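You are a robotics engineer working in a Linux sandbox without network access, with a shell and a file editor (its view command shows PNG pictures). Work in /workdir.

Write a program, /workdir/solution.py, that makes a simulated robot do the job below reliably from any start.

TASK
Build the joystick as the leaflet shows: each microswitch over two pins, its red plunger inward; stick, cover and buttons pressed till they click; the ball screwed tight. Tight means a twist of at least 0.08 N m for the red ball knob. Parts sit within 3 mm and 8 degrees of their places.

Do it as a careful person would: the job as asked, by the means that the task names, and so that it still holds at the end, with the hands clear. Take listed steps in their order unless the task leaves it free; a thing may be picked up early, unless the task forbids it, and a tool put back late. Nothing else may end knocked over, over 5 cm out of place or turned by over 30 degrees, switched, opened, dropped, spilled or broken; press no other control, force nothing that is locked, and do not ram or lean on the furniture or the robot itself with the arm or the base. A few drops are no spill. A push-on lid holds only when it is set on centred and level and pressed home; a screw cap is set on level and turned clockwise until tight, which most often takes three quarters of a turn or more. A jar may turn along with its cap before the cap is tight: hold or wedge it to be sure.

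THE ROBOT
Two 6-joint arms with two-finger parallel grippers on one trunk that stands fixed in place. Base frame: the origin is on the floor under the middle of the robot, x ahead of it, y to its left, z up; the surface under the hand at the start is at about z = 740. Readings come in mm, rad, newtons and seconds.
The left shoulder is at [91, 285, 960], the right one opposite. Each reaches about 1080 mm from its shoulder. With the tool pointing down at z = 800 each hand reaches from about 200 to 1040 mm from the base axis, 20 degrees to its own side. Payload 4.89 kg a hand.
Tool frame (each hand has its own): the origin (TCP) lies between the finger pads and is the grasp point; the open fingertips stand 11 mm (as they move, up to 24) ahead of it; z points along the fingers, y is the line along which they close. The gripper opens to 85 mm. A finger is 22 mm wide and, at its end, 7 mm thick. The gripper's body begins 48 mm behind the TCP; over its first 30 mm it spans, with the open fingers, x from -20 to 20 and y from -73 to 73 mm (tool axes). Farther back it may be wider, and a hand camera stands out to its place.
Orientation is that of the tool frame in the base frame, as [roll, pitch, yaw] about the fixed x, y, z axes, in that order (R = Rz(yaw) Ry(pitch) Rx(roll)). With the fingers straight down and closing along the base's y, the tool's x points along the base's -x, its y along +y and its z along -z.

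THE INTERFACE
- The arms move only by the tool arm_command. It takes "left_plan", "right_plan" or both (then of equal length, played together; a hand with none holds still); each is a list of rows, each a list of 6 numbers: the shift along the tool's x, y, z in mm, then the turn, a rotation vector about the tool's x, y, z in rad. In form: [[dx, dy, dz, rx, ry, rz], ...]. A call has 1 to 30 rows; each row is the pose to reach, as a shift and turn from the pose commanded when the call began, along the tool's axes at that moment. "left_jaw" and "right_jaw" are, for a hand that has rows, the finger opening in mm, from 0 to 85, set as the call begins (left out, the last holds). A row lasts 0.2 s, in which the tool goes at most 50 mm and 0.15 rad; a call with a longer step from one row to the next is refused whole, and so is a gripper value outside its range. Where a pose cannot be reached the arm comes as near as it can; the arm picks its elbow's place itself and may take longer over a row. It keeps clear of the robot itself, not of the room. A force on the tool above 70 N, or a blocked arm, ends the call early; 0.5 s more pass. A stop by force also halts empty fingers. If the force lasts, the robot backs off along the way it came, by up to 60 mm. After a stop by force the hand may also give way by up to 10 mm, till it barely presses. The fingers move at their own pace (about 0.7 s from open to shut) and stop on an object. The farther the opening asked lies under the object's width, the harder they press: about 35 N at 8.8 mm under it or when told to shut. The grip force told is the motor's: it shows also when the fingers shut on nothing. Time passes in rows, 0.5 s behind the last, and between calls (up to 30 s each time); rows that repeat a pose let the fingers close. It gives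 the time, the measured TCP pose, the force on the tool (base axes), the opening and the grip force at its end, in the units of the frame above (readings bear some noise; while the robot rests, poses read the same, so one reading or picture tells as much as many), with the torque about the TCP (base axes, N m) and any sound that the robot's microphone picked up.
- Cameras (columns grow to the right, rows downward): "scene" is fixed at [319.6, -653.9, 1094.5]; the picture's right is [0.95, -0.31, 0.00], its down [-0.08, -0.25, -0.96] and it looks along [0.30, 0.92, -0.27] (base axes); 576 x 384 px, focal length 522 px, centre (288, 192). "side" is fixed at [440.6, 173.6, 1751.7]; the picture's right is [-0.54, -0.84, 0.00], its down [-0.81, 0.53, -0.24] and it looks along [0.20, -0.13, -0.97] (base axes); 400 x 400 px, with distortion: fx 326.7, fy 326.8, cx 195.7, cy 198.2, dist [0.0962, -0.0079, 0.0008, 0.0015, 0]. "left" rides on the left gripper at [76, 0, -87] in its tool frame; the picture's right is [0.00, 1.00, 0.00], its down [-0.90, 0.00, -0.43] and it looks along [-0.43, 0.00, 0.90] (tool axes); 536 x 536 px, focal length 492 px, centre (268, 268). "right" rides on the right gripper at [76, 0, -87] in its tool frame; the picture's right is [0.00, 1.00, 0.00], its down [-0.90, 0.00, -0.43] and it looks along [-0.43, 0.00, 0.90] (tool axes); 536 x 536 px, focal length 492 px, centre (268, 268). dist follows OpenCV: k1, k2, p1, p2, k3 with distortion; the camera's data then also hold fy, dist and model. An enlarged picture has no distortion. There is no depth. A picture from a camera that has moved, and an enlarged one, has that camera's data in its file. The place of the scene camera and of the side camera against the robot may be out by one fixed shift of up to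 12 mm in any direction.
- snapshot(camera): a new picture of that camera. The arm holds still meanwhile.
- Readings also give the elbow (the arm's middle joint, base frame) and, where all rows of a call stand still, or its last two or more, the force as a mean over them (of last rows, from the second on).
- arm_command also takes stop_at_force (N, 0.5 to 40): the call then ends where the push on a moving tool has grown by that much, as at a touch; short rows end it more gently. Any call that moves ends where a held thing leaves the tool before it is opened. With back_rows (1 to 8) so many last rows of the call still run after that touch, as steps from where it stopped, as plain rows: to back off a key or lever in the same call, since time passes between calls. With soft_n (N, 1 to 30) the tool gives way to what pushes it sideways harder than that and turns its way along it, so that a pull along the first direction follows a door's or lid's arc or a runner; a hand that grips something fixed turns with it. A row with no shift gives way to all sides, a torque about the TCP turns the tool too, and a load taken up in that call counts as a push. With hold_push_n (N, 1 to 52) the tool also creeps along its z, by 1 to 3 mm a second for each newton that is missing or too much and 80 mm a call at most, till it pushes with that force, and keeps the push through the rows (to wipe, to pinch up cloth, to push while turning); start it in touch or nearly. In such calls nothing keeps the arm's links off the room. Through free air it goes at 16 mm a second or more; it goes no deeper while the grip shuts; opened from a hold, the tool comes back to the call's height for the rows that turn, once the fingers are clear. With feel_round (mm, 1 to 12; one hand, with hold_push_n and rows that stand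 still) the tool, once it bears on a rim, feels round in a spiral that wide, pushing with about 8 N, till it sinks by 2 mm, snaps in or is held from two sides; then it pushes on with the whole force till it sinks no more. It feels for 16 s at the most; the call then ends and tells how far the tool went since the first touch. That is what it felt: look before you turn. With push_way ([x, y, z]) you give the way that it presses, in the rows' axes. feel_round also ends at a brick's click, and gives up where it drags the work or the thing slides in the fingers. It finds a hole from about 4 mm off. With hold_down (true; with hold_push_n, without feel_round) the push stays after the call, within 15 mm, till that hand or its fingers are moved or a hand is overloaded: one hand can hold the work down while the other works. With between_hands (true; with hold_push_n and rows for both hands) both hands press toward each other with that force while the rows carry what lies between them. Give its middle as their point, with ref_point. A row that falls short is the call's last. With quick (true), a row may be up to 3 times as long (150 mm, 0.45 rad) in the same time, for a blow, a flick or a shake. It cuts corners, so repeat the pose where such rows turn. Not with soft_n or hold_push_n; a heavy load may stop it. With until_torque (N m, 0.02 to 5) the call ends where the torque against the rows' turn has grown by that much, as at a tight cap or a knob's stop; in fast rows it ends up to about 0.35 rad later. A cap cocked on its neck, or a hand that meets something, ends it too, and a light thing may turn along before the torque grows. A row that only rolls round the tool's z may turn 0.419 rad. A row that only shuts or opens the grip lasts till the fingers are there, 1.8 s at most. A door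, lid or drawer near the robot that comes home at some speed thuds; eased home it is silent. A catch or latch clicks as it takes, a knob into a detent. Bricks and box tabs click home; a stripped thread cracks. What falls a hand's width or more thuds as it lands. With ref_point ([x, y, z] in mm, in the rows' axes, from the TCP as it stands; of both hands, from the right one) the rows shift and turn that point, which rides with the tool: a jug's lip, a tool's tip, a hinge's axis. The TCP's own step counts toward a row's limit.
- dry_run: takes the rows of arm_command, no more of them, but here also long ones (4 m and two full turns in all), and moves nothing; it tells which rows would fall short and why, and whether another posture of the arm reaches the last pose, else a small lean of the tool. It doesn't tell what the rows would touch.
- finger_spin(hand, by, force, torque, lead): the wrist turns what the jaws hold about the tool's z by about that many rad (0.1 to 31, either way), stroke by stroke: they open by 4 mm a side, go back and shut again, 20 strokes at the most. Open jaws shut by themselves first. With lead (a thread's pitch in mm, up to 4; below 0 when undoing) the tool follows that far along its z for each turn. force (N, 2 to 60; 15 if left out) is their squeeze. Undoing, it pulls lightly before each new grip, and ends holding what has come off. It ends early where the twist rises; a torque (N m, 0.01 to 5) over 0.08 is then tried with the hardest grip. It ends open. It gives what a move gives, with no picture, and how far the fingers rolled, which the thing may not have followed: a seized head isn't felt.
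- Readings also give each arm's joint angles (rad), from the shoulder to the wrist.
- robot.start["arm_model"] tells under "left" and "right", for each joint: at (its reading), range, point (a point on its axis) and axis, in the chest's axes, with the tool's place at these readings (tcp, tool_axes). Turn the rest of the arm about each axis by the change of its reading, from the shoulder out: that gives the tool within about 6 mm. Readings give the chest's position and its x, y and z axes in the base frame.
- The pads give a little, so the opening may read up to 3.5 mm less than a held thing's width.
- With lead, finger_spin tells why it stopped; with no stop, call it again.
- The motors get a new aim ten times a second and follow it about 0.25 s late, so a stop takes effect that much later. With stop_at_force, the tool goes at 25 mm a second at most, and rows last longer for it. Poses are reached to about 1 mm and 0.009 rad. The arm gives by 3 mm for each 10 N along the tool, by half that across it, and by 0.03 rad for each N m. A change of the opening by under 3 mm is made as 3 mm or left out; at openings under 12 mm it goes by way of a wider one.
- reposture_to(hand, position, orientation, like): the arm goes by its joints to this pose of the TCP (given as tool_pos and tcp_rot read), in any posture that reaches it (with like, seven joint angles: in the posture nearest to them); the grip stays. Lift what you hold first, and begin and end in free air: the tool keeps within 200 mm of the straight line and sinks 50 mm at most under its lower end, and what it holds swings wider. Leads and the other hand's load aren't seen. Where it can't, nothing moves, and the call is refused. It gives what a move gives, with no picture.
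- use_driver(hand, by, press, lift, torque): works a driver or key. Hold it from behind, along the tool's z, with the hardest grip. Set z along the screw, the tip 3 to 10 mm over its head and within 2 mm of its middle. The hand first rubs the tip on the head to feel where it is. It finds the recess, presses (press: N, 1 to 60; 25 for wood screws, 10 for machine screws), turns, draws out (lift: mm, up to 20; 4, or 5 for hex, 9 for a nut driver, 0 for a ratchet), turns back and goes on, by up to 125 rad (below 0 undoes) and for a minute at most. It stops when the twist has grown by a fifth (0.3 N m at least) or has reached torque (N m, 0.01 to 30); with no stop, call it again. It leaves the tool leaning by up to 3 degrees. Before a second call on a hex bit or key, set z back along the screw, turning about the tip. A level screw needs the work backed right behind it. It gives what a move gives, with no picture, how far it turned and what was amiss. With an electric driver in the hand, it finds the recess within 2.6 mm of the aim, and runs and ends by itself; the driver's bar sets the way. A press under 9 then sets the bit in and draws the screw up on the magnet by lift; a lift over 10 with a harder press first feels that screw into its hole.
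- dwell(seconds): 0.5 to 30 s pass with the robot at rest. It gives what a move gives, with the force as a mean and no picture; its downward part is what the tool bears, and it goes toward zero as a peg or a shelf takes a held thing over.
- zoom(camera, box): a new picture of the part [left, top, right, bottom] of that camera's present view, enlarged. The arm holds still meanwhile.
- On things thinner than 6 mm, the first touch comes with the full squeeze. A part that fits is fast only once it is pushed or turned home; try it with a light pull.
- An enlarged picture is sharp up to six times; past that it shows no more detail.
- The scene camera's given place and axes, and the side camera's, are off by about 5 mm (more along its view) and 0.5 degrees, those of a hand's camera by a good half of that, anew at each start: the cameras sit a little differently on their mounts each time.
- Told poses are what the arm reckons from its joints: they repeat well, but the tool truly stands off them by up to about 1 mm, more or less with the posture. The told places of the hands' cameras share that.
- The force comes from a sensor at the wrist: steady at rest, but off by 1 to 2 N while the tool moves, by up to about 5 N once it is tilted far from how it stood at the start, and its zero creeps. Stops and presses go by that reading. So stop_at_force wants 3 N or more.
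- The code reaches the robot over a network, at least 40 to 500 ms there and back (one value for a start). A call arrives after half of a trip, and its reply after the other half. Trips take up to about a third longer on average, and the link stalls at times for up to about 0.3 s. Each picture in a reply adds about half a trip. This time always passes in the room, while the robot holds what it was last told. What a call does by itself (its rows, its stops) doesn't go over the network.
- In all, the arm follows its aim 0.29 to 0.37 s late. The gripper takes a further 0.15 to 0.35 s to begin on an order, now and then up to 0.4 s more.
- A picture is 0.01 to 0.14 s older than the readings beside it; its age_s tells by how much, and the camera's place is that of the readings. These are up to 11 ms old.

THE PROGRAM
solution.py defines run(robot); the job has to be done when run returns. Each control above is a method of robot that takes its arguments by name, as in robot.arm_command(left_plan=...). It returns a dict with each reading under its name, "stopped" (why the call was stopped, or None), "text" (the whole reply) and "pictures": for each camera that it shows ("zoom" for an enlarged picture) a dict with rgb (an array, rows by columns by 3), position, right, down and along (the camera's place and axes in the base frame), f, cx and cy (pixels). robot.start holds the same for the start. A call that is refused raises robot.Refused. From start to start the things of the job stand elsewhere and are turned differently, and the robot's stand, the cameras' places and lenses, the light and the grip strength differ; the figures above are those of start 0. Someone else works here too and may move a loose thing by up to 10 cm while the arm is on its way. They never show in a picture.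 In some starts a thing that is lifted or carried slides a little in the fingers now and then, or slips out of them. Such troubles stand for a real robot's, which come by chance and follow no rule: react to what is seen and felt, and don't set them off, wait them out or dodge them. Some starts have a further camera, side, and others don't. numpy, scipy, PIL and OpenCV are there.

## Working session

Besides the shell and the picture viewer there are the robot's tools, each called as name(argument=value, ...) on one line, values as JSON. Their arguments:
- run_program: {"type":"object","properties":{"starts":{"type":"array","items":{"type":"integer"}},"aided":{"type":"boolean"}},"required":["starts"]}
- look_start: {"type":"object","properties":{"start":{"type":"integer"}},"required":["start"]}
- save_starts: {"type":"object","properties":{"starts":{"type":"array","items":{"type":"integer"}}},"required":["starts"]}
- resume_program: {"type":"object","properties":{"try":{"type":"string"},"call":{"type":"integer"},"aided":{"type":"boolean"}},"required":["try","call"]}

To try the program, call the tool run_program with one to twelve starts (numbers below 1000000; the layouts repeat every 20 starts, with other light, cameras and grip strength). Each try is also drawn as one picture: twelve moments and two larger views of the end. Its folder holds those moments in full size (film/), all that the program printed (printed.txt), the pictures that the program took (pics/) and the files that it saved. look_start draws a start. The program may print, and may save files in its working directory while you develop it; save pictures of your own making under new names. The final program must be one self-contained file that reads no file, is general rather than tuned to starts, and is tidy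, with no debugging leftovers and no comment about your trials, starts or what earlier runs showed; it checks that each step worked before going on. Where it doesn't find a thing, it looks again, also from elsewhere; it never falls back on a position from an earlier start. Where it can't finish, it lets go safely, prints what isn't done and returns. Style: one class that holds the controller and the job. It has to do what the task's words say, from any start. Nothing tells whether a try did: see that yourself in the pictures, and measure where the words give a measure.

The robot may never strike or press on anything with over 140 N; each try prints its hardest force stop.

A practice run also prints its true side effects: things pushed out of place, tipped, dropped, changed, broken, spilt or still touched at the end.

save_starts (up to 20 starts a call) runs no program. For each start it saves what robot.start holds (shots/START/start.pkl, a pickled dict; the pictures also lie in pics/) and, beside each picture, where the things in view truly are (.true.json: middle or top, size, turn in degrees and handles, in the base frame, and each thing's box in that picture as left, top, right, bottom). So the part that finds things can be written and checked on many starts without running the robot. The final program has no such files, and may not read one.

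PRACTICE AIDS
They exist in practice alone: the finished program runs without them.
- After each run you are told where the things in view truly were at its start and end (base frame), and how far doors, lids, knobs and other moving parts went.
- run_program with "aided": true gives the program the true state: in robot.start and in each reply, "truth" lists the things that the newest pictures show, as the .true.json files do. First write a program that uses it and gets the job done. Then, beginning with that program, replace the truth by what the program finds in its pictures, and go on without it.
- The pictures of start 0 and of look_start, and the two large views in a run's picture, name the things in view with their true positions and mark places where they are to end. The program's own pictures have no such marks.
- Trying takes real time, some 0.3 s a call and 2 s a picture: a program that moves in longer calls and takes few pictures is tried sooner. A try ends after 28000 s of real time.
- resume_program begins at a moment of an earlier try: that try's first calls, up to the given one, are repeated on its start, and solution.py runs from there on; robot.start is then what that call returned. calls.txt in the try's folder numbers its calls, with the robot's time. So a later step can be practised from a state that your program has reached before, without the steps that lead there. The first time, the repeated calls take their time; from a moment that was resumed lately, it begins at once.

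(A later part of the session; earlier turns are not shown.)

View /workdir/pics/p1.png

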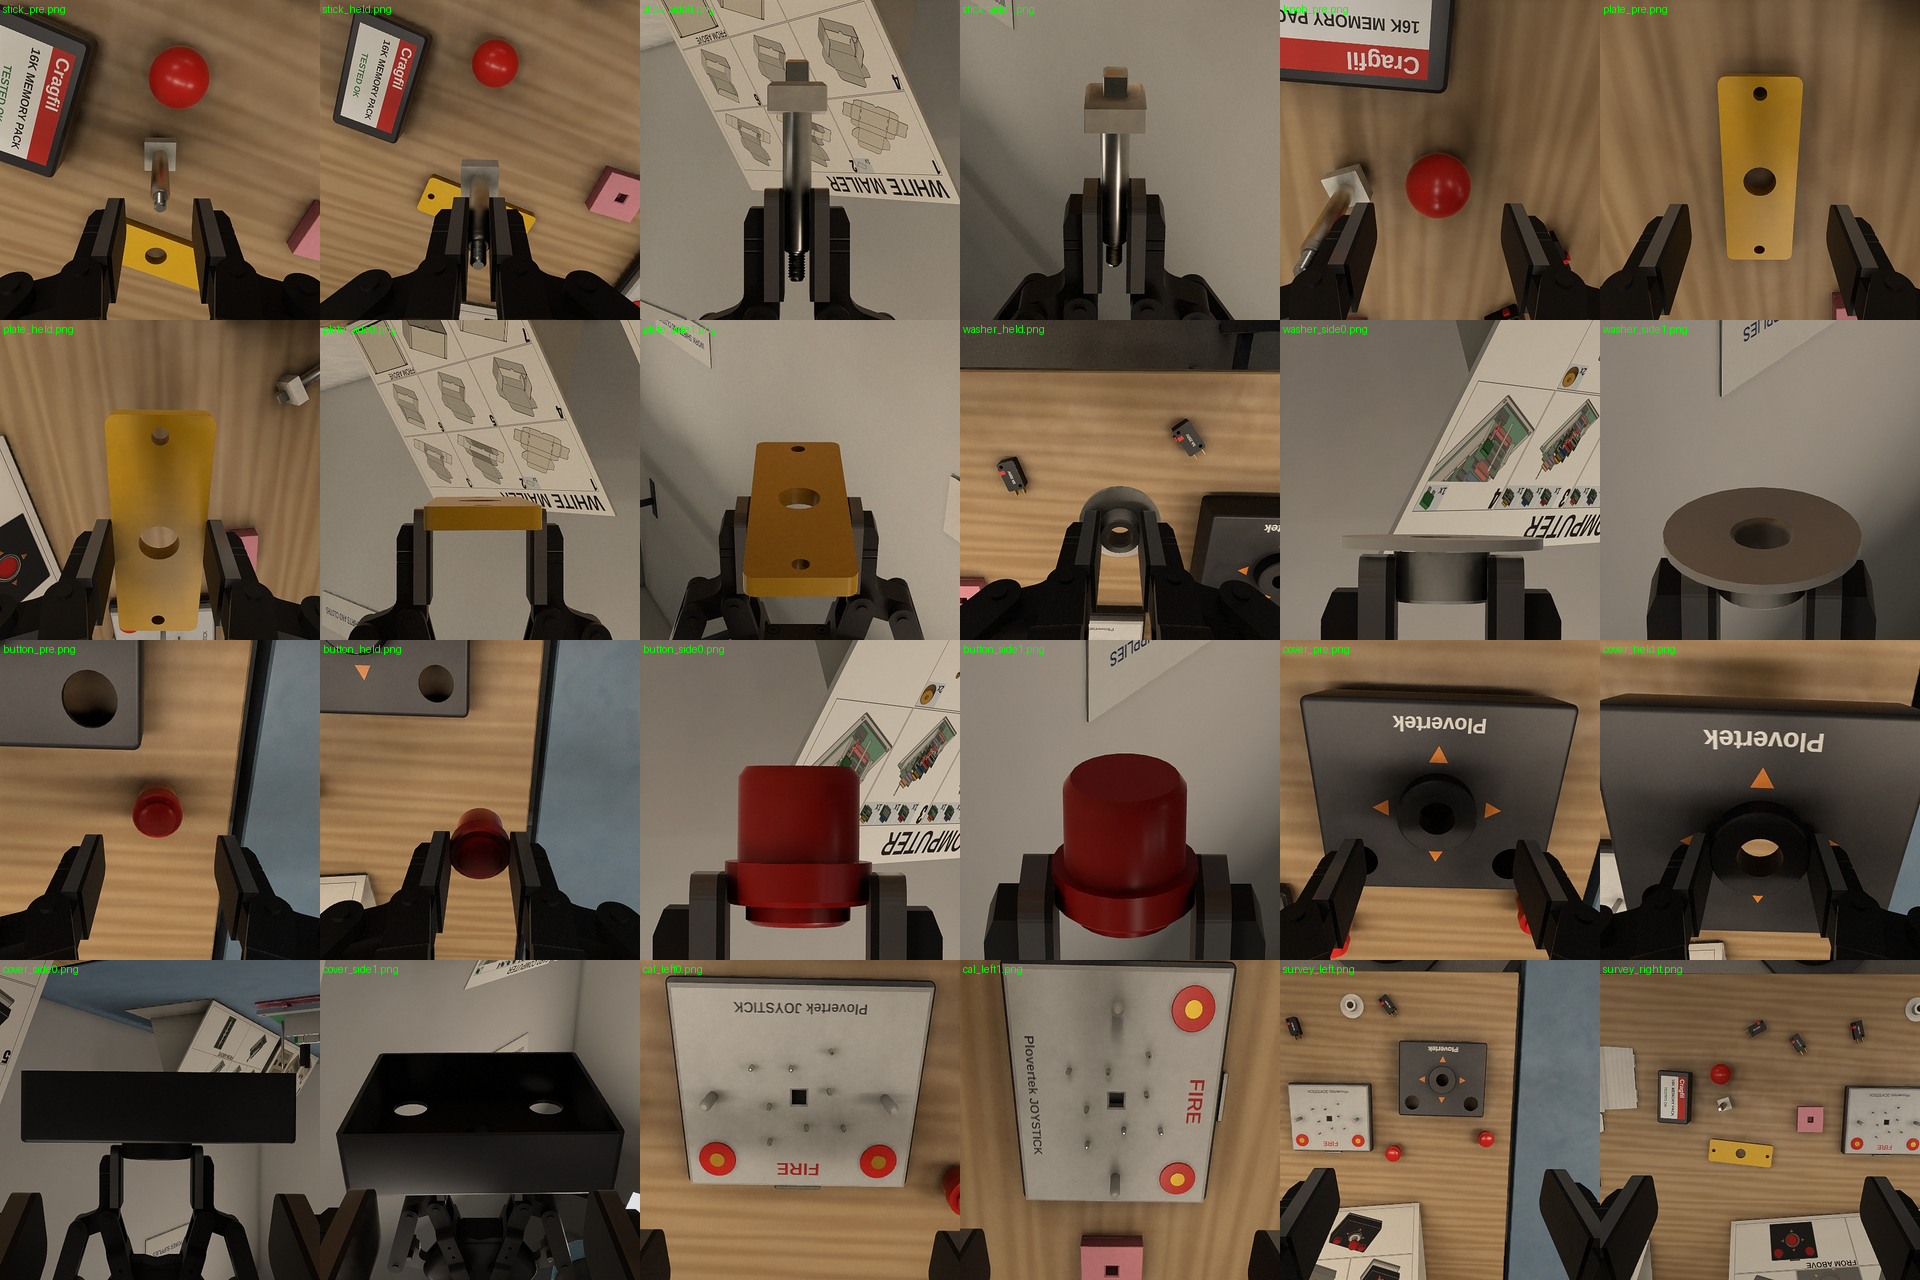

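```bash
cd /workdir; cat > dev/meas.py <<'E'
import numpy as np, cv2, json
from scipy.spatial.transform import Rotation as Rot
def load(name):
    d=json.load(open(name+'.json')); p={k:(np.array(v) if isinstance(v,list) else v) for k,v in d.items()}
    p['rgb']=cv2.imread(name+'.png')[...,::-1].copy(); return p
def cam(pic,e=np.zeros(6)):
    R=np.c_[pic['right'],pic['down'],pic['along']]
    return pic['position']+R@e[:3], R@Rot.from_rotvec(e[3:]).as_matrix()
def proj(pic,P,e=np.zeros(6)):
    c,R=cam(pic,e); q=(P-c)@R
    return q[...,:2]/q[...,2:]*pic['f']+[pic['cx']-.5,pic['cy']-.5]
def ring(r,z,c=(0,0),n=40):
    a=np.arange(n)*2*np.pi/n
    return np.c_[c[0]+r*np.cos(a),c[1]+r*np.sin(a),np.full(n,z)],np.c_[-np.sin(a),np.cos(a),0*a]
def seg(a,b,n=12,m=.08):
    a,b=np.array(a,float),np.array(b,float); t=np.linspace(m,1-m,n)[:,None]
    return a+(b-a)*t,np.tile((b-a)/np.linalg.norm(b-a),(n,1))
def rect(w,h,z,c=(0,0),n=14,m=.1):
    C=[(c[0]+sx*w/2,c[1]+sy*h/2,z) for sx,sy in((-1,-1),(1,-1),(1,1),(-1,1))]
    s=[seg(C[i],C[(i+1)%4],n,m) for i in range(4)]
    return np.vstack([x[0] for x in s]),np.vstack([x[1] for x in s])
def measure(pic,u,n,rng):
    if 'f32' not in pic: pic['f32']=cv2.GaussianBlur(np.sqrt(pic['rgb'].astype(np.float32)+4),(0,0),0.7)
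    s=np.arange(-rng-1,rng+1.01,.5); t=np.c_[-n[:,1],n[:,0]]
    prof=0
    for k in(-1.5,0,1.5):
        q=(u[:,None]+s[None,:,None]*n[:,None]+k*t[:,None]).astype(np.float32)
        prof=prof+cv2.remap(pic['f32'],q[...,0],q[...,1],cv2.INTER_LINEAR,borderMode=cv2.BORDER_REPLICATE)/3
    g=np.linalg.norm(prof[:,2:]-prof[:,:-2],axis=2); s=s[1:-1]
    sc=g*np.exp(-.5*(s/(rng*.8))**2); pk=np.zeros_like(g,bool); pk[:,1:-1]=(g[:,1:-1]>=g[:,2:])&(g[:,1:-1]>g[:,:-2])
    i=np.clip((sc*pk).argmax(1),1,len(s)-2); r=np.arange(len(u)); a,b,c=g[r,i-1],g[r,i],g[r,i+1]
    off=s[i]+.25*np.clip((a-c)/np.minimum(a-2*b+c,-1e-6),-2,2)
    ok=pk[r,i]&(b>.12)&(u>3).all(1)&(u<532).all(1)
    return off,ok
def adjust(build,x,sig,pics,rngs=(10,8,6,4,3,2.5,2),show=None):
    """build(x,k)->(P,T,e) world edge points for view k; x dict; sig dict of prior sigmas"""
    keys=list(sig); x=dict(x); x0=dict(x)
    for rng in rngs:
      for rep in range(2):
        A=[];b=[];stat=[]
        for k,pic in enumerate(pics):
            P,T,e=build(x,k); u=proj(pic,P,e); t=proj(pic,P+T*.1,e)-u; t/=np.linalg.norm(t,axis=1)[:,None]; n=np.c_[-t[:,1],t[:,0]]
            off,ok=measure(pic,u,n,rng); J=[]
            for key in keys:
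                h=sig[key]*1e-3; y=dict(x); y[key]+=h; P2,_,e2=build(y,k); J.append(((proj(pic,P2,e2)-u)*n).sum(1)/h)
            w=ok/(1+(off/(rng/3))**2); A.append(np.array(J).T*w[:,None]); b.append(off*w); stat.append((round(float(np.median(abs(off[ok]))),2),round(float((ok&(abs(off)<1)).mean()),2)))
        A.append(np.diag([1/sig[k] for k in keys])); b.append([(x0[k]-x[k])/sig[k] for k in keys])
        d=np.linalg.lstsq(np.vstack(A),np.concatenate(b),rcond=None)[0]
        for key,v in zip(keys,d): x[key]+=v
    print(stat)
    if show:
        ims=[]
        for k,pic in enumerate(pics):
            P,T,e=build(x,k); im=(255*(pic['rgb'][...,::-1]/255.)**.6).astype(np.uint8).copy()
            for q in proj(pic,P,e):
                if abs(q).max()<2000: cv2.circle(im,(int(q[0]*16),int(q[1]*16)),14,(0,255,0),-1,cv2.LINE_AA,4)
            ims.append(im)
        while len(ims)%4: ims.append(ims[0]*0)
        cv2.imwrite(show,np.vstack([np.hstack(ims[i:i+4]) for i in range(0,len(ims),4)]))
    return x
def place(E,x,y,z,yaw,rx=0,ry=0):
    R=Rot.from_euler('xyz',[rx,ry,yaw]).as_matrix()
    return np.vstack([e[0] for e in E])@R.T+[x,y,z],np.vstack([e[1] for e in E])@R.T
def tri(pics,uv,e=np.zeros(6)):
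    A=np.zeros((3,3));b=np.zeros(3)
    for p,u in zip(pics,uv):
        c,R=cam(p,e); d=R@[(u[0]+.5-p['cx'])/p['f'],(u[1]+.5-p['cy'])/p['f'],1]; d/=np.linalg.norm(d); M=np.eye(3)-np.outer(d,d); A+=M;b+=M@c
    return np.linalg.solve(A,b)
E
cat > dev/m1.py <<'E'
from meas import *
d='../runs/003_start10/'
pics=[load(d+f'base{i}') for i in range(4)]
s=536/480
def T(*uv): return tri(pics,[((u-480*i)*s,v*s) for i,(u,v) in enumerate(uv)]).round(1)
print('socket',T((241,245),(719,246),(1203,247),(1674,247)))
print('discL',T((104,352),(596,302),(1029,212),(1694,330)))
print('discR',T((377,354),(840,304),(1180,330),(1850,214)))
print('postL',T((93,244),(578,298),(1122,227),(1612,352)))
print('postR',T((390,247),(862,301),(1264,353),(1760,233)))
print('pin',T((290,172),(773,221),(1289,269),(1689,238)))
E
cd dev; python3 m1.py
```

```text
socket [616.4  12.5 763.8]
discL [653.6 -35.4 765.5]
discR [654.7  60.1 765.4]
postL [616.1 -34.7 784.8]
postR [617.1  60.1 785.4]
pin [597.1  31.6 771.4]
```

```bash
cd /workdir/dev; cat > m2.py <<'E'
from meas import *
import pickle
d='../runs/003_start10/'; d5='../runs/005_start10/'
pics=[load(d+f'base{i}') for i in range(4)]+[load(d5+f'cal_right{i}') for i in range(3)]
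x=dict(X=616.4,Y=12.5,Z=762,yaw=-np.pi/2,dx=48,dy=38,dz=1,r1=11,r2=4.5,w=130,h=110,a=10.4,b=8.4,bz=1.0,e0=0,e1=0,e2=0,e3=0,e4=0,e5=0)
sig=dict(X=5,Y=5,Z=5,yaw=.03,dx=2,dy=2,dz=1,r1=1,r2=.5,e0=3,e1=3,e2=3,e3=.005,e4=.005,e5=.005)
full=False
def build(x,k):
    E=[ring(x[r],x['dz'],(s*x['dx'],x['dy'])) for r in (('r1','r2') if full else ('r1',)) for s in(-1,1)]
    if full: E+=[rect(x['w'],x['h'],0),rect(x['a'],x['a'],0),rect(x['b'],x['b'],-x['bz'])]
    else: E+=[rect(x['b'],x['b'],-x['bz'])]
    return *place(E,x['X'],x['Y'],x['Z'],x['yaw']),np.array([x[f'e{i}'] for i in range(6)])
x=adjust(build,x,sig,pics,rngs=(16,14,12,8,6))
full=True; sig.update(w=2,h=2,a=.5,b=.5,bz=.5)
x=adjust(build,x,sig,pics,rngs=(5,4,3,2.5,2),show='../pics/p1.png')
print({k:round(float(v),4 if k in('e3','e4','e5','yaw') else 2) for k,v in x.items()})
pickle.dump(x,open('base10.pkl','wb'))
E
python3 m2.py
```

```text
[(0.33, 1.0), (0.69, 0.68), (0.46, 0.86), (0.44, 0.88), (0.25, 1.0), (0.18, 1.0), (0.25, 1.0)]
[(0.32, 0.98), (0.63, 0.66), (0.29, 0.81), (0.29, 0.78), (0.33, 0.86), (0.37, 0.89), (0.34, 0.88)]
{'X': 615.2, 'Y': 13.08, 'Z': 760.72, 'yaw': -1.5777, 'dx': 48.14, 'dy': 38.11, 'dz': 1.17, 'r1': 10.93, 'r2': 4.27, 'w': 129.13, 'h': 108.85, 'a': 10.24, 'b': 8.17, 'bz': 1.03, 'e0': -0.06, 'e1': -3.43, 'e2': -0.21, 'e3': -0.0002, 'e4': 0.0016, 'e5': -0.0045}
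```

View /workdir/pics/p1.png

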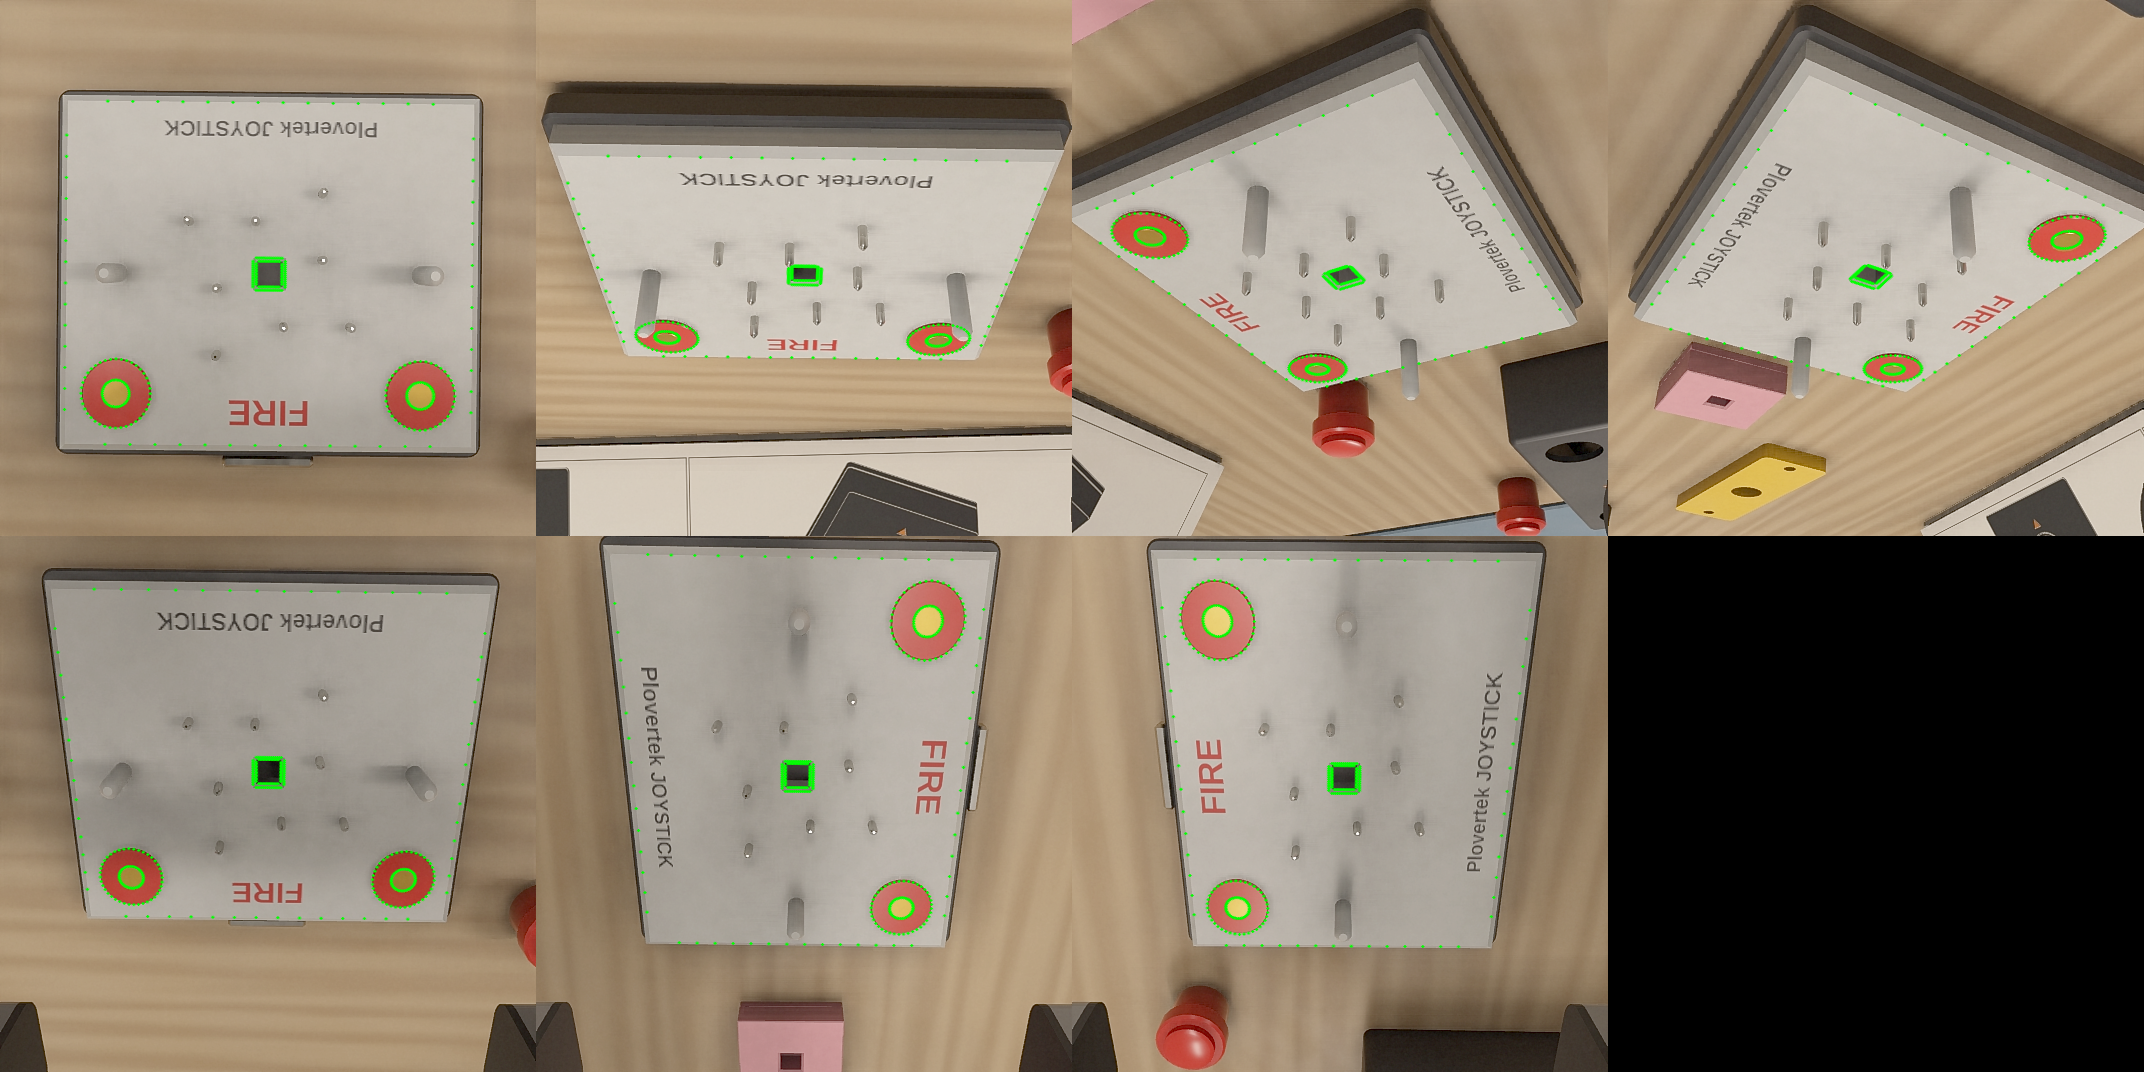

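```bash
cd /workdir/dev; cat >> meas.py <<'E'
def sides(campos,c,r,z0,z1,n=6):
    d=np.array(c)-campos[:2]; L=np.linalg.norm(d); d/=L; a=np.arcsin(min(.99,r/L)); out=[]
    for s in(-1,1):
        q=np.array(c)+r*(s*np.cos(a)*np.array([-d[1],d[0]])-np.sin(a)*d); out.append(seg([*q,z0],[*q,z1],n,0))
    return np.vstack([o[0] for o in out]),np.vstack([o[1] for o in out])
def arc(campos,c,r,z,near=True,n=12,half=70):
    d=campos[:2]-np.array(c); a=np.arctan2(d[1],d[0])+(0 if near else np.pi)+np.radians(np.linspace(-half,half,n))
    return np.c_[c[0]+r*np.cos(a),c[1]+r*np.sin(a),np.full(n,z)],np.c_[-np.sin(a),np.cos(a),0*a]
def local(pic,e,x,y,z,yaw): return Rot.from_euler('z',-yaw).apply(cam(pic,e)[0]-[x,y,z])
def out(x): print({k:round(float(v),2) for k,v in x.items() if not k.startswith('v')})
def perview(x,sig,n,s=.5):
    for k in range(n):
        for i in range(3): x[f'v{k}_{i}']=0; sig[f'v{k}_{i}']=s
E0=np.array([-0.06,-3.43,-0.21,-0.0002,0.0016,-0.0045])
def ev(x,k): return E0+np.r_[[x[f'v{k}_{i}'] for i in range(3)],0,0,0]
def facing(cl,w,h,z,near=True,n=10):
    C=[(sx*w/2,sy*h/2,z) for sx,sy in((-1,-1),(1,-1),(1,1),(-1,1))]; vis=[cl[1]<-h/2,cl[0]>w/2,cl[1]>h/2,cl[0]<-w/2]
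    return [seg(C[i],C[(i+1)%4],n,.12) for i in range(4) if vis[i]==near]
E
cat > m3.py <<'E'
from meas import *
d='../runs/003_start10/'; d5='../runs/005_start10/'
# base
pics=[load(d+f'base{i}') for i in (1,2,3,0)]
x=dict(X=615.2,Y=13.08,Z=760.7,yaw=-1.5777,dz=1.1,dz2=1.2,w=129,h=109,ax=4.2,ay=-16.3,bx=-16.8,by=-25,pr=1.4,px=46,qr=3,qz=23,qt=1.8,w2=133.4,z2=-2.5,w3=140,z3=-12,z4=-20,w4=140)
sig=dict(X=1,Y=1,Z=1,yaw=.01,dz=.5,dz2=.5,w=1,h=1); perview(x,sig,4,1); stage=0
def build(x,k):
    e=ev(x,k); cl=local(pics[k],e,x['X'],x['Y'],x['Z'],x['yaw'])
    E=[ring(r,z,(s*48,38)) for r,z in((11,x['dz']),(4.27,x['dz2'])) for s in(-1,1)]+[rect(x['w'],x['h'],0),rect(10.2,10.2,0),rect(8.2,8.2,-1)]
    if stage and k<3:
        for q in range(4):
            R=Rot.from_euler('z',q*np.pi/2).as_matrix()[:2,:2]
            E+=[sides(cl,R@[x['ax'],x['ay']],x['pr'],1.5,6),sides(cl,R@[x['bx'],x['by']],x['pr'],1.5,6)]
        for s in(-1,1): E+=[sides(cl,(s*x['px'],0),x['qr'],2,18),ring(x['qt'],x['qz'],(s*x['px'],0),16)]
        E+=facing(cl,x['w2'],x['w2']-20,x['z2'])+facing(cl,x['w3'],x['w3']-20,x['z3'])+facing(cl,x['w4'],x['w4']-20,x['z4'])
    return *place(E,x['X'],x['Y'],x['Z'],x['yaw']),e
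x=adjust(build,x,sig,pics,rngs=(3,2))
stage=1; sig.update(ax=.5,ay=.5,bx=.5,by=.5,pr=.2,px=1,qr=.3,qz=1,qt=.5,w2=1,z2=1,z3=1,z4=1,w3=.01)
x=adjust(build,x,sig,pics,rngs=(4,3,3,2,2),show='../pics/p1.png'); out(x)
ims=[]
for k in(0,1):
    e=ev(x,k); P=place([(np.array([[x['bx'],x['by'],z] for z in(0,2,4,6,8,10,12)]),np.zeros((7,3)))],x['X'],x['Y'],x['Z'],x['yaw'])[0]
    u=proj(pics[k],P,e); c=u[3].astype(int); im=cv2.resize(pics[k]['rgb'][c[1]-26:c[1]+27,c[0]-26:c[0]+27,::-1],(536,536),interpolation=cv2.INTER_CUBIC)
    for q in u: cv2.circle(im,tuple(((q-c+26.5)*536/53).astype(int)),3,(0,255,0),-1)
    ims.append(im)
a=cv2.imread('../pics/p1.png'); cv2.imwrite('../pics/p1.png',np.vstack([a[:,:1072],np.hstack(ims)]))
E
python3 m3.py
```

```text
[(0.23, 0.92), (0.23, 0.94), (0.23, 0.94), (0.14, 1.0)]
[(0.18, 0.86), (0.16, 0.87), (0.18, 0.85), (0.14, 1.0)]
{'X': 615.17, 'Y': 13.05, 'Z': 760.83, 'yaw': -1.58, 'dz': 0.98, 'dz2': 2.16, 'w': 128.82, 'h': 108.81, 'ax': 4.51, 'ay': -16.48, 'bx': -16.47, 'by': -25.5, 'pr': 1.39, 'px': 46.1, 'qr': 3.37, 'qz': 23.03, 'qt': 1.95, 'w2': 133.26, 'z2': -2.26, 'w3': 140.0, 'z3': -9.88, 'z4': -19.93, 'w4': 140.0}
```

View /workdir/pics/p1.png

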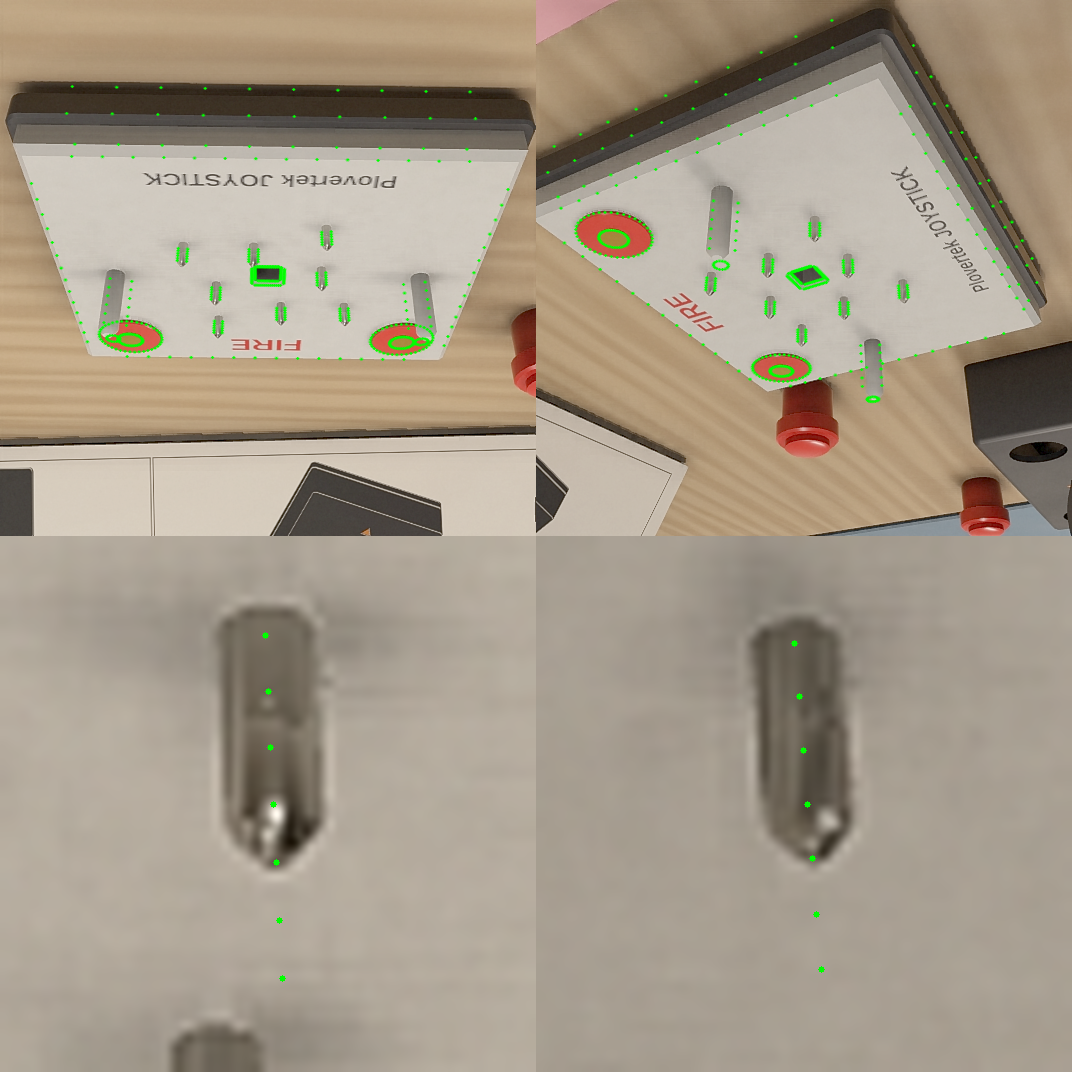

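```bash
cd /workdir/dev; sed -i 's/px=46,qr=3,qz=23/px=48,qr=3,qz=21/; s/z4=-20,w4=140/z4=-20,w4=138.5/; s/w3=.01/w3=.01,w4=1/' m3.py; python3 m3.py | tail -1; cat > m4.py <<'E'
from meas import *
import sys
d='../runs/003_start10/'; d5='../runs/005_start10/'
def run(name,files,x,sig,model,rngs,sv=.4):
    pics=[load(f) for f in files]; s=dict(X=3,Y=3); s.update(sig); perview(x,s,len(pics),sv)
    def build(x,k):
        e=ev(x,k); cl=local(pics[k],e,x['X'],x['Y'],x['Z'],x['yaw'])
        return *place(model(x,cl,k),x['X'],x['Y'],x['Z'],x['yaw']),e
    s0={k:v for k,v in s.items() if k in('X','Y','Z','yaw') or k[0]=='v'}
    x=adjust(build,x,s0,pics,rngs=rngs)
    x=adjust(build,x,s,pics,rngs=(8,6,4,3,2,2),show=f'../pics/m_{name}.png'); print(name,end=' '); out(x)
def sw(x,cl,k):
    return [rect(x['L'],x['W'],x['H'],m=.12),ring(x['r'],x['H'],(x['hx'],x['hy']),20),ring(x['r'],x['H'],(-x['hx'],-x['hy']),20),rect(x['mw'],x['mh'],x['H'],(x['mx'],x['my']),5,.2)]+facing(cl,x['L'],x['W'],0)
a=np.radians(-145)
run('sw',[d+f'microswitch{i}' for i in range(4)],dict(X=488+3.5*np.cos(a)+1.25*np.sin(a),Y=-137+3.5*np.sin(a)-1.25*np.cos(a),Z=740.5,yaw=a,L=28,W=16,H=10,r=1.65,hx=10.5,hy=4.5,mw=3.5,mh=4.6,mx=6,my=5.7),dict(Z=1,yaw=.02,L=.5,W=.5,H=.5,r=.2,hx=.3,hy=.3,mw=.5,mh=.5,mx=.5,my=.5),sw,(20,16,12,8))
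def pl(x,cl,k): return [rect(x['L'],x['W'],x['H'],m=.12),ring(x['R'],x['H']),ring(x['r'],x['H'],(x['hx'],0),20),ring(x['r'],x['H'],(-x['hx'],0),20)]+(facing(cl,x['L'],x['W'],0) if k else [])
run('pl',[d+f'plate{i}' for i in range(4)],dict(X=676,Y=-235,Z=740.5,yaw=np.radians(84),L=112,W=40,H=8,R=9,r=3.3,hx=48),dict(Z=1,yaw=.02,L=.5,W=.5,H=.5,r=.3,R=.5,hx=.5),pl,(12,8,6))
def st(x,cl,k):
    E=[rect(x['a'],x['a'],x['h2']),ring(x['rt'],76)]
    if k: E+=facing(cl,x['a'],x['a'],x['h1'])+[sides(cl,(0,0),x['r'],24,58,14),sides(cl,(0,0),x['r2'],67,73)]
    return E
run('st',[d+f'stick{i}' for i in range(4)],dict(X=587,Y=-261,Z=740.5,yaw=np.radians(18),a=20,h1=8,h2=18,r=5,r2=3,rt=2),dict(Z=.5,yaw=.02,a=.5,h1=1,h2=1,r=.3,r2=.3,rt=.3),st,(12,8,6))
def wa(x,cl,k):
    E=[ring(x['R'],x['h']) if k==0 else arc(cl,(0,0),x['R'],x['h'],half=120,n=30),ring(x['ri'],x['H']),ring(x['rc'],x['H'])]
    if k: E+=[arc(cl,(0,0),x['R'],0),sides(cl,(0,0),x['r'],4,10)]
    return E
run('wa',[d+f'washer{i}' for i in range(4)],dict(X=430,Y=56,Z=740.5,yaw=0,R=19,h=2,H=12,ri=5.5,rc=8.3,r=9),dict(Z=1,R=.3,h=.5,H=.3,ri=.3,rc=.3,r=.3),wa,(20,16,12,8))
E
python3 m4.py | grep -v '^\[' ; python3 -c "
import cv2,numpy as np
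cv2.imwrite('../pics/p1.png',cv2.resize(np.vstack([cv2.imread(f'../pics/m_{n}.png') for n in('sw','pl','st','wa')]),None,fx=.75,fy=.75,interpolation=cv2.INTER_AREA))"
```

```text
{'X': 615.17, 'Y': 13.04, 'Z': 760.83, 'yaw': -1.58, 'dz': 0.98, 'dz2': 2.16, 'w': 128.83, 'h': 108.82, 'ax': 4.51, 'ay': -16.48, 'bx': -16.47, 'by': -25.5, 'pr': 1.39, 'px': 48.01, 'qr': 2.96, 'qz': 21.95, 'qt': 1.32, 'w2': 133.28, 'z2': -2.25, 'w3': 140.0, 'z3': -9.89, 'z4': -21.0, 'w4': 138.05}
sw {'X': 483.78, 'Y': -139.41, 'Z': 740.22, 'yaw': -2.52, 'L': 27.93, 'W': 15.98, 'H': 10.29, 'r': 1.64, 'hx': 10.48, 'hy': 4.47, 'mw': 3.44, 'mh': 4.64, 'mx': 5.14, 'my': 5.76}
pl {'X': 675.53, 'Y': -236.08, 'Z': 739.89, 'yaw': 1.46, 'L': 112.04, 'W': 40.05, 'H': 7.96, 'R': 8.87, 'r': 3.28, 'hx': 48.0}
st {'X': 586.3, 'Y': -261.76, 'Z': 740.01, 'yaw': 0.31, 'a': 20.12, 'h1': 9.52, 'h2': 18.01, 'r': 4.99, 'r2': 2.93, 'rt': 2.0}
wa {'X': 429.9, 'Y': 55.18, 'Z': 739.69, 'yaw': 0.0, 'R': 18.97, 'h': 2.01, 'H': 12.04, 'ri': 5.42, 'rc': 8.39, 'r': 8.96}
```

View /workdir/pics/p1.png

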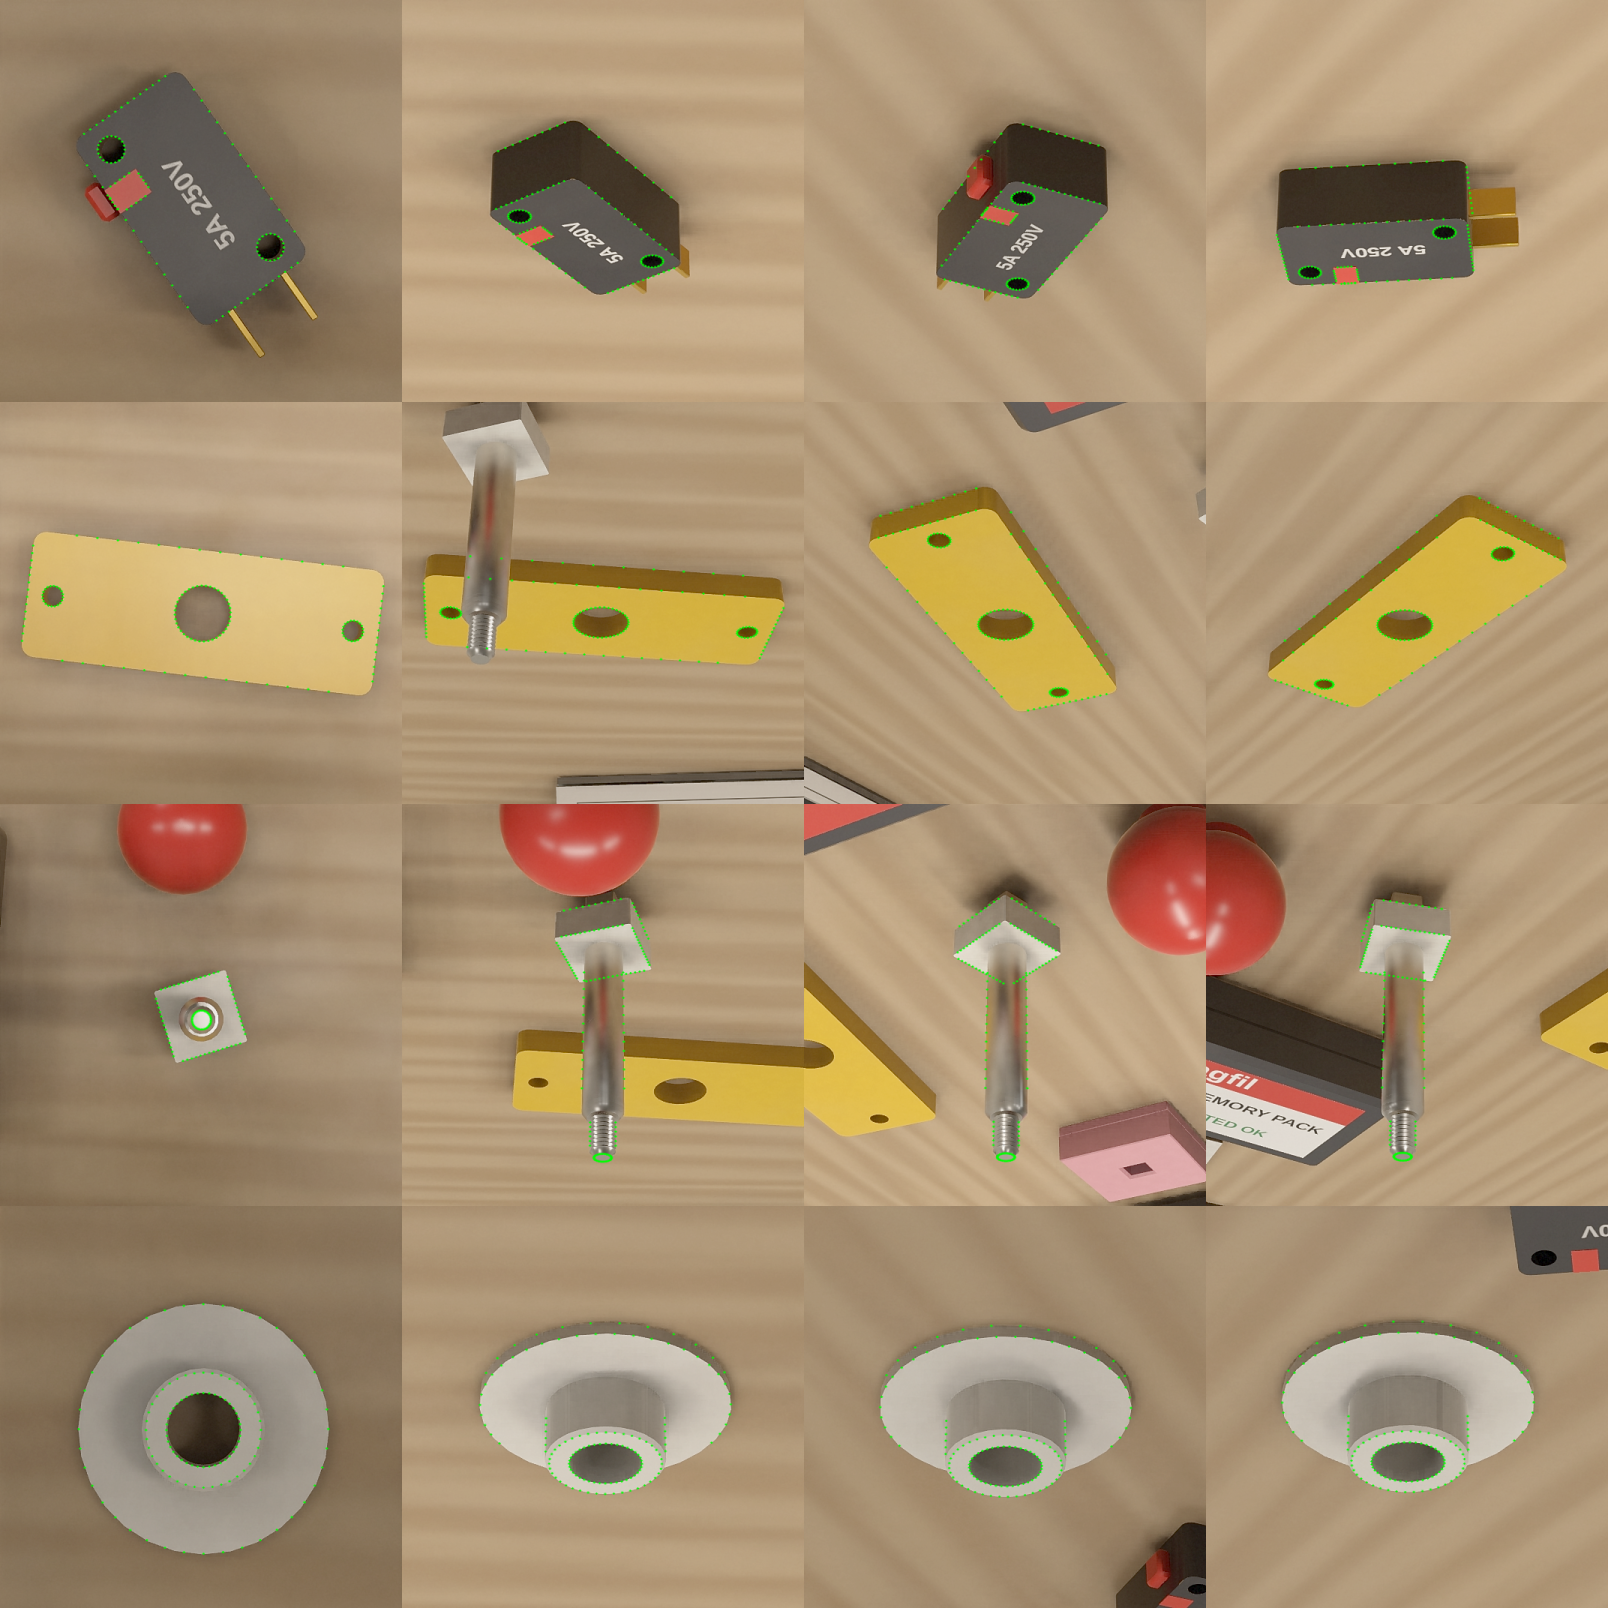

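```bash
cd /workdir/dev; cat > m5.py <<'E'
import meas
from meas import *
d='../runs/003_start10/'; d5='../runs/005_start10/'
pics=[load(d5+f'cal_left{i}') for i in range(3)]
x=dict(X=615.2,Y=13,yaw=-1.575,e0=0,e1=0,e2=0,e3=0,e4=0,e5=0); sig=dict(X=2,Y=2,yaw=.01,e0=3,e1=3,e2=3,e3=.005,e4=.005,e5=.005)
full=False
def build(x,k):
    E=[ring(11,22,(s*48,38)) for s in(-1,1)]+[rect(8.2,8.2,20)]
    if full: E+=[rect(128.8,108.8,21),rect(10.2,10.2,21)]
    return *place(E,x['X'],x['Y'],740,x['yaw']),np.array([x[f'e{i}'] for i in range(6)])
x=adjust(build,x,sig,pics,rngs=(16,14,12,8,6)); full=True
x=adjust(build,x,sig,pics,rngs=(3,2)); print({k:round(float(v),4) for k,v in x.items()})
ER=meas.E0.copy(); meas.E0[:]=[x[f'e{i}'] for i in range(6)]
def run(name,files,x,sig,model,rngs,sv=.4):
    pics=[load(f) for f in files]; s=dict(X=3,Y=3); s.update(sig); perview(x,s,len(pics),sv)
    def build(x,k):
        e=ev(x,k); cl=local(pics[k],e,x['X'],x['Y'],x['Z'],x['yaw'])
        return *place(model(x,cl,k),x['X'],x['Y'],x['Z'],x['yaw']),e
    s0={k:v for k,v in s.items() if k in('X','Y','Z','yaw') or k[0]=='v'}
    x=adjust(build,x,s0,pics,rngs=rngs)
    x=adjust(build,x,s,pics,rngs=(8,6,4,3,2,2),show=f'../pics/m_{name}.png'); print(name,end=' '); out(x)
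def bu(x,cl,k):
    if k==0: return [ring(x['R'],x['h2']),ring(x['rc'],x['H']),ring(x['R2'],x['h3'])]
    return [sides(cl,(0,0),x['r'],3,12),sides(cl,(0,0),x['R'],19,25),arc(cl,(0,0),x['R'],x['h1']),arc(cl,(0,0),x['R'],x['h2']),arc(cl,(0,0),x['R2'],x['h3']),ring(x['rc'],x['H']),arc(cl,(0,0),x['r'],x['h0'])]
run('bu',[d+f'button{i}' for i in range(3)]+[d5+'button_pre'],dict(X=649,Y=282,Z=740,yaw=0,R=14,R2=13,r=11.8,rc=10.2,h0=1.2,h1=18,h2=26,h3=27,H=30),dict(Z=.3,R=.3,R2=.3,r=.3,rc=.3,h0=.5,h1=.5,h2=.5,h3=.5,H=.5),bu,(20,16,12,8))
def co(x,cl,k):
    E=[ring(x['r'],x['H'],(s*48,38)) for s in(-1,1)]+[ring(x['ri'],x['Hb']),ring(x['rb'],x['Hb'])]+facing(cl,x['w'],x['w']-20,x['Hf'],False)+facing(cl,140,120,0)
    for q in range(4):
        R=Rot.from_euler('z',q*np.pi/2).as_matrix(); C=[R@[x['t0'],-x['tw'],x['H']],R@[x['t1'],0,x['H']],R@[x['t0'],x['tw'],x['H']]]
        if k in(0,3) or q!=1: E+=[seg(C[i],C[(i+1)%3],5,.2) for i in range(3)]
    return E
run('co',[d+f'cover{i}' for i in range(3)]+[d5+'cover_pre'],dict(X=548,Y=206,Z=740,yaw=np.radians(-91),r=12.1,H=38,Hb=48,ri=10,rb=21.5,w=139,Hf=37.5,t0=28,t1=37.5,tw=5),dict(Z=.3,yaw=.02,r=.3,H=1,Hb=.5,ri=.5,rb=.5,w=1,Hf=1,t0=1,t1=1,tw=.5),co,(10,8,6))
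meas.E0[:]=ER
def ba(x,cl,k):
    c=np.array([0,0,x['h']]); v=cl-c; L=np.linalg.norm(v); v/=L; a=np.cross(v,[1,0,0.1]); a/=np.linalg.norm(a); b=np.cross(v,a); t=np.arange(60)*np.pi/30; r=x['R']
    E=[(c+v*r*r/L+r*np.sqrt(1-r*r/L/L)*(np.outer(np.cos(t),a)+np.outer(np.sin(t),b)),np.outer(-np.sin(t),a)+np.outer(np.cos(t),b))]
    if k: E+=[arc(cl,(0,0),x['rn'],0,half=50),sides(cl,(0,0),x['rn'],0,1.5,3)]
    return E
run('ba',[d+f'knob{i}' for i in range(4)],dict(X=536,Y=-266,Z=740,yaw=0,R=17.5,h=19,rn=8.5),dict(Z=.2,R=.5,h=1,rn=.5),ba,(20,16,12,8))
E
python3 m5.py | grep -v '^\[' ; python3 -c "
import cv2,numpy as np
cv2.imwrite('../pics/p1.png',cv2.resize(np.vstack([cv2.imread(f'../pics/m_{n}.png') for n in('bu','co','ba')]),None,fx=.7,fy=.7,interpolation=cv2.INTER_AREA))"
```

```text
{'X': 615.3677, 'Y': 14.2675, 'yaw': -1.5861, 'e0': -0.3103, 'e1': -1.1074, 'e2': -1.5392, 'e3': -0.0027, 'e4': 0.0019, 'e5': -0.0017}
bu {'X': 650.61, 'Y': 282.31, 'Z': 738.95, 'yaw': 0.0, 'R': 14.02, 'R2': 13.04, 'r': 11.39, 'rc': 10.04, 'h0': 1.03, 'h1': 18.69, 'h2': 25.77, 'h3': 26.84, 'H': 29.8}
co {'X': 548.56, 'Y': 205.86, 'Z': 739.32, 'yaw': -1.6, 'r': 11.82, 'H': 37.04, 'Hb': 48.87, 'ri': 9.91, 'rb': 21.02, 'w': 139.02, 'Hf': 36.36, 't0': 28.0, 't1': 37.32, 'tw': 5.17}
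ba {'X': 536.44, 'Y': -267.12, 'Z': 739.4, 'yaw': 0.0, 'R': 17.51, 'h': 18.62, 'rn': 8.91}
```

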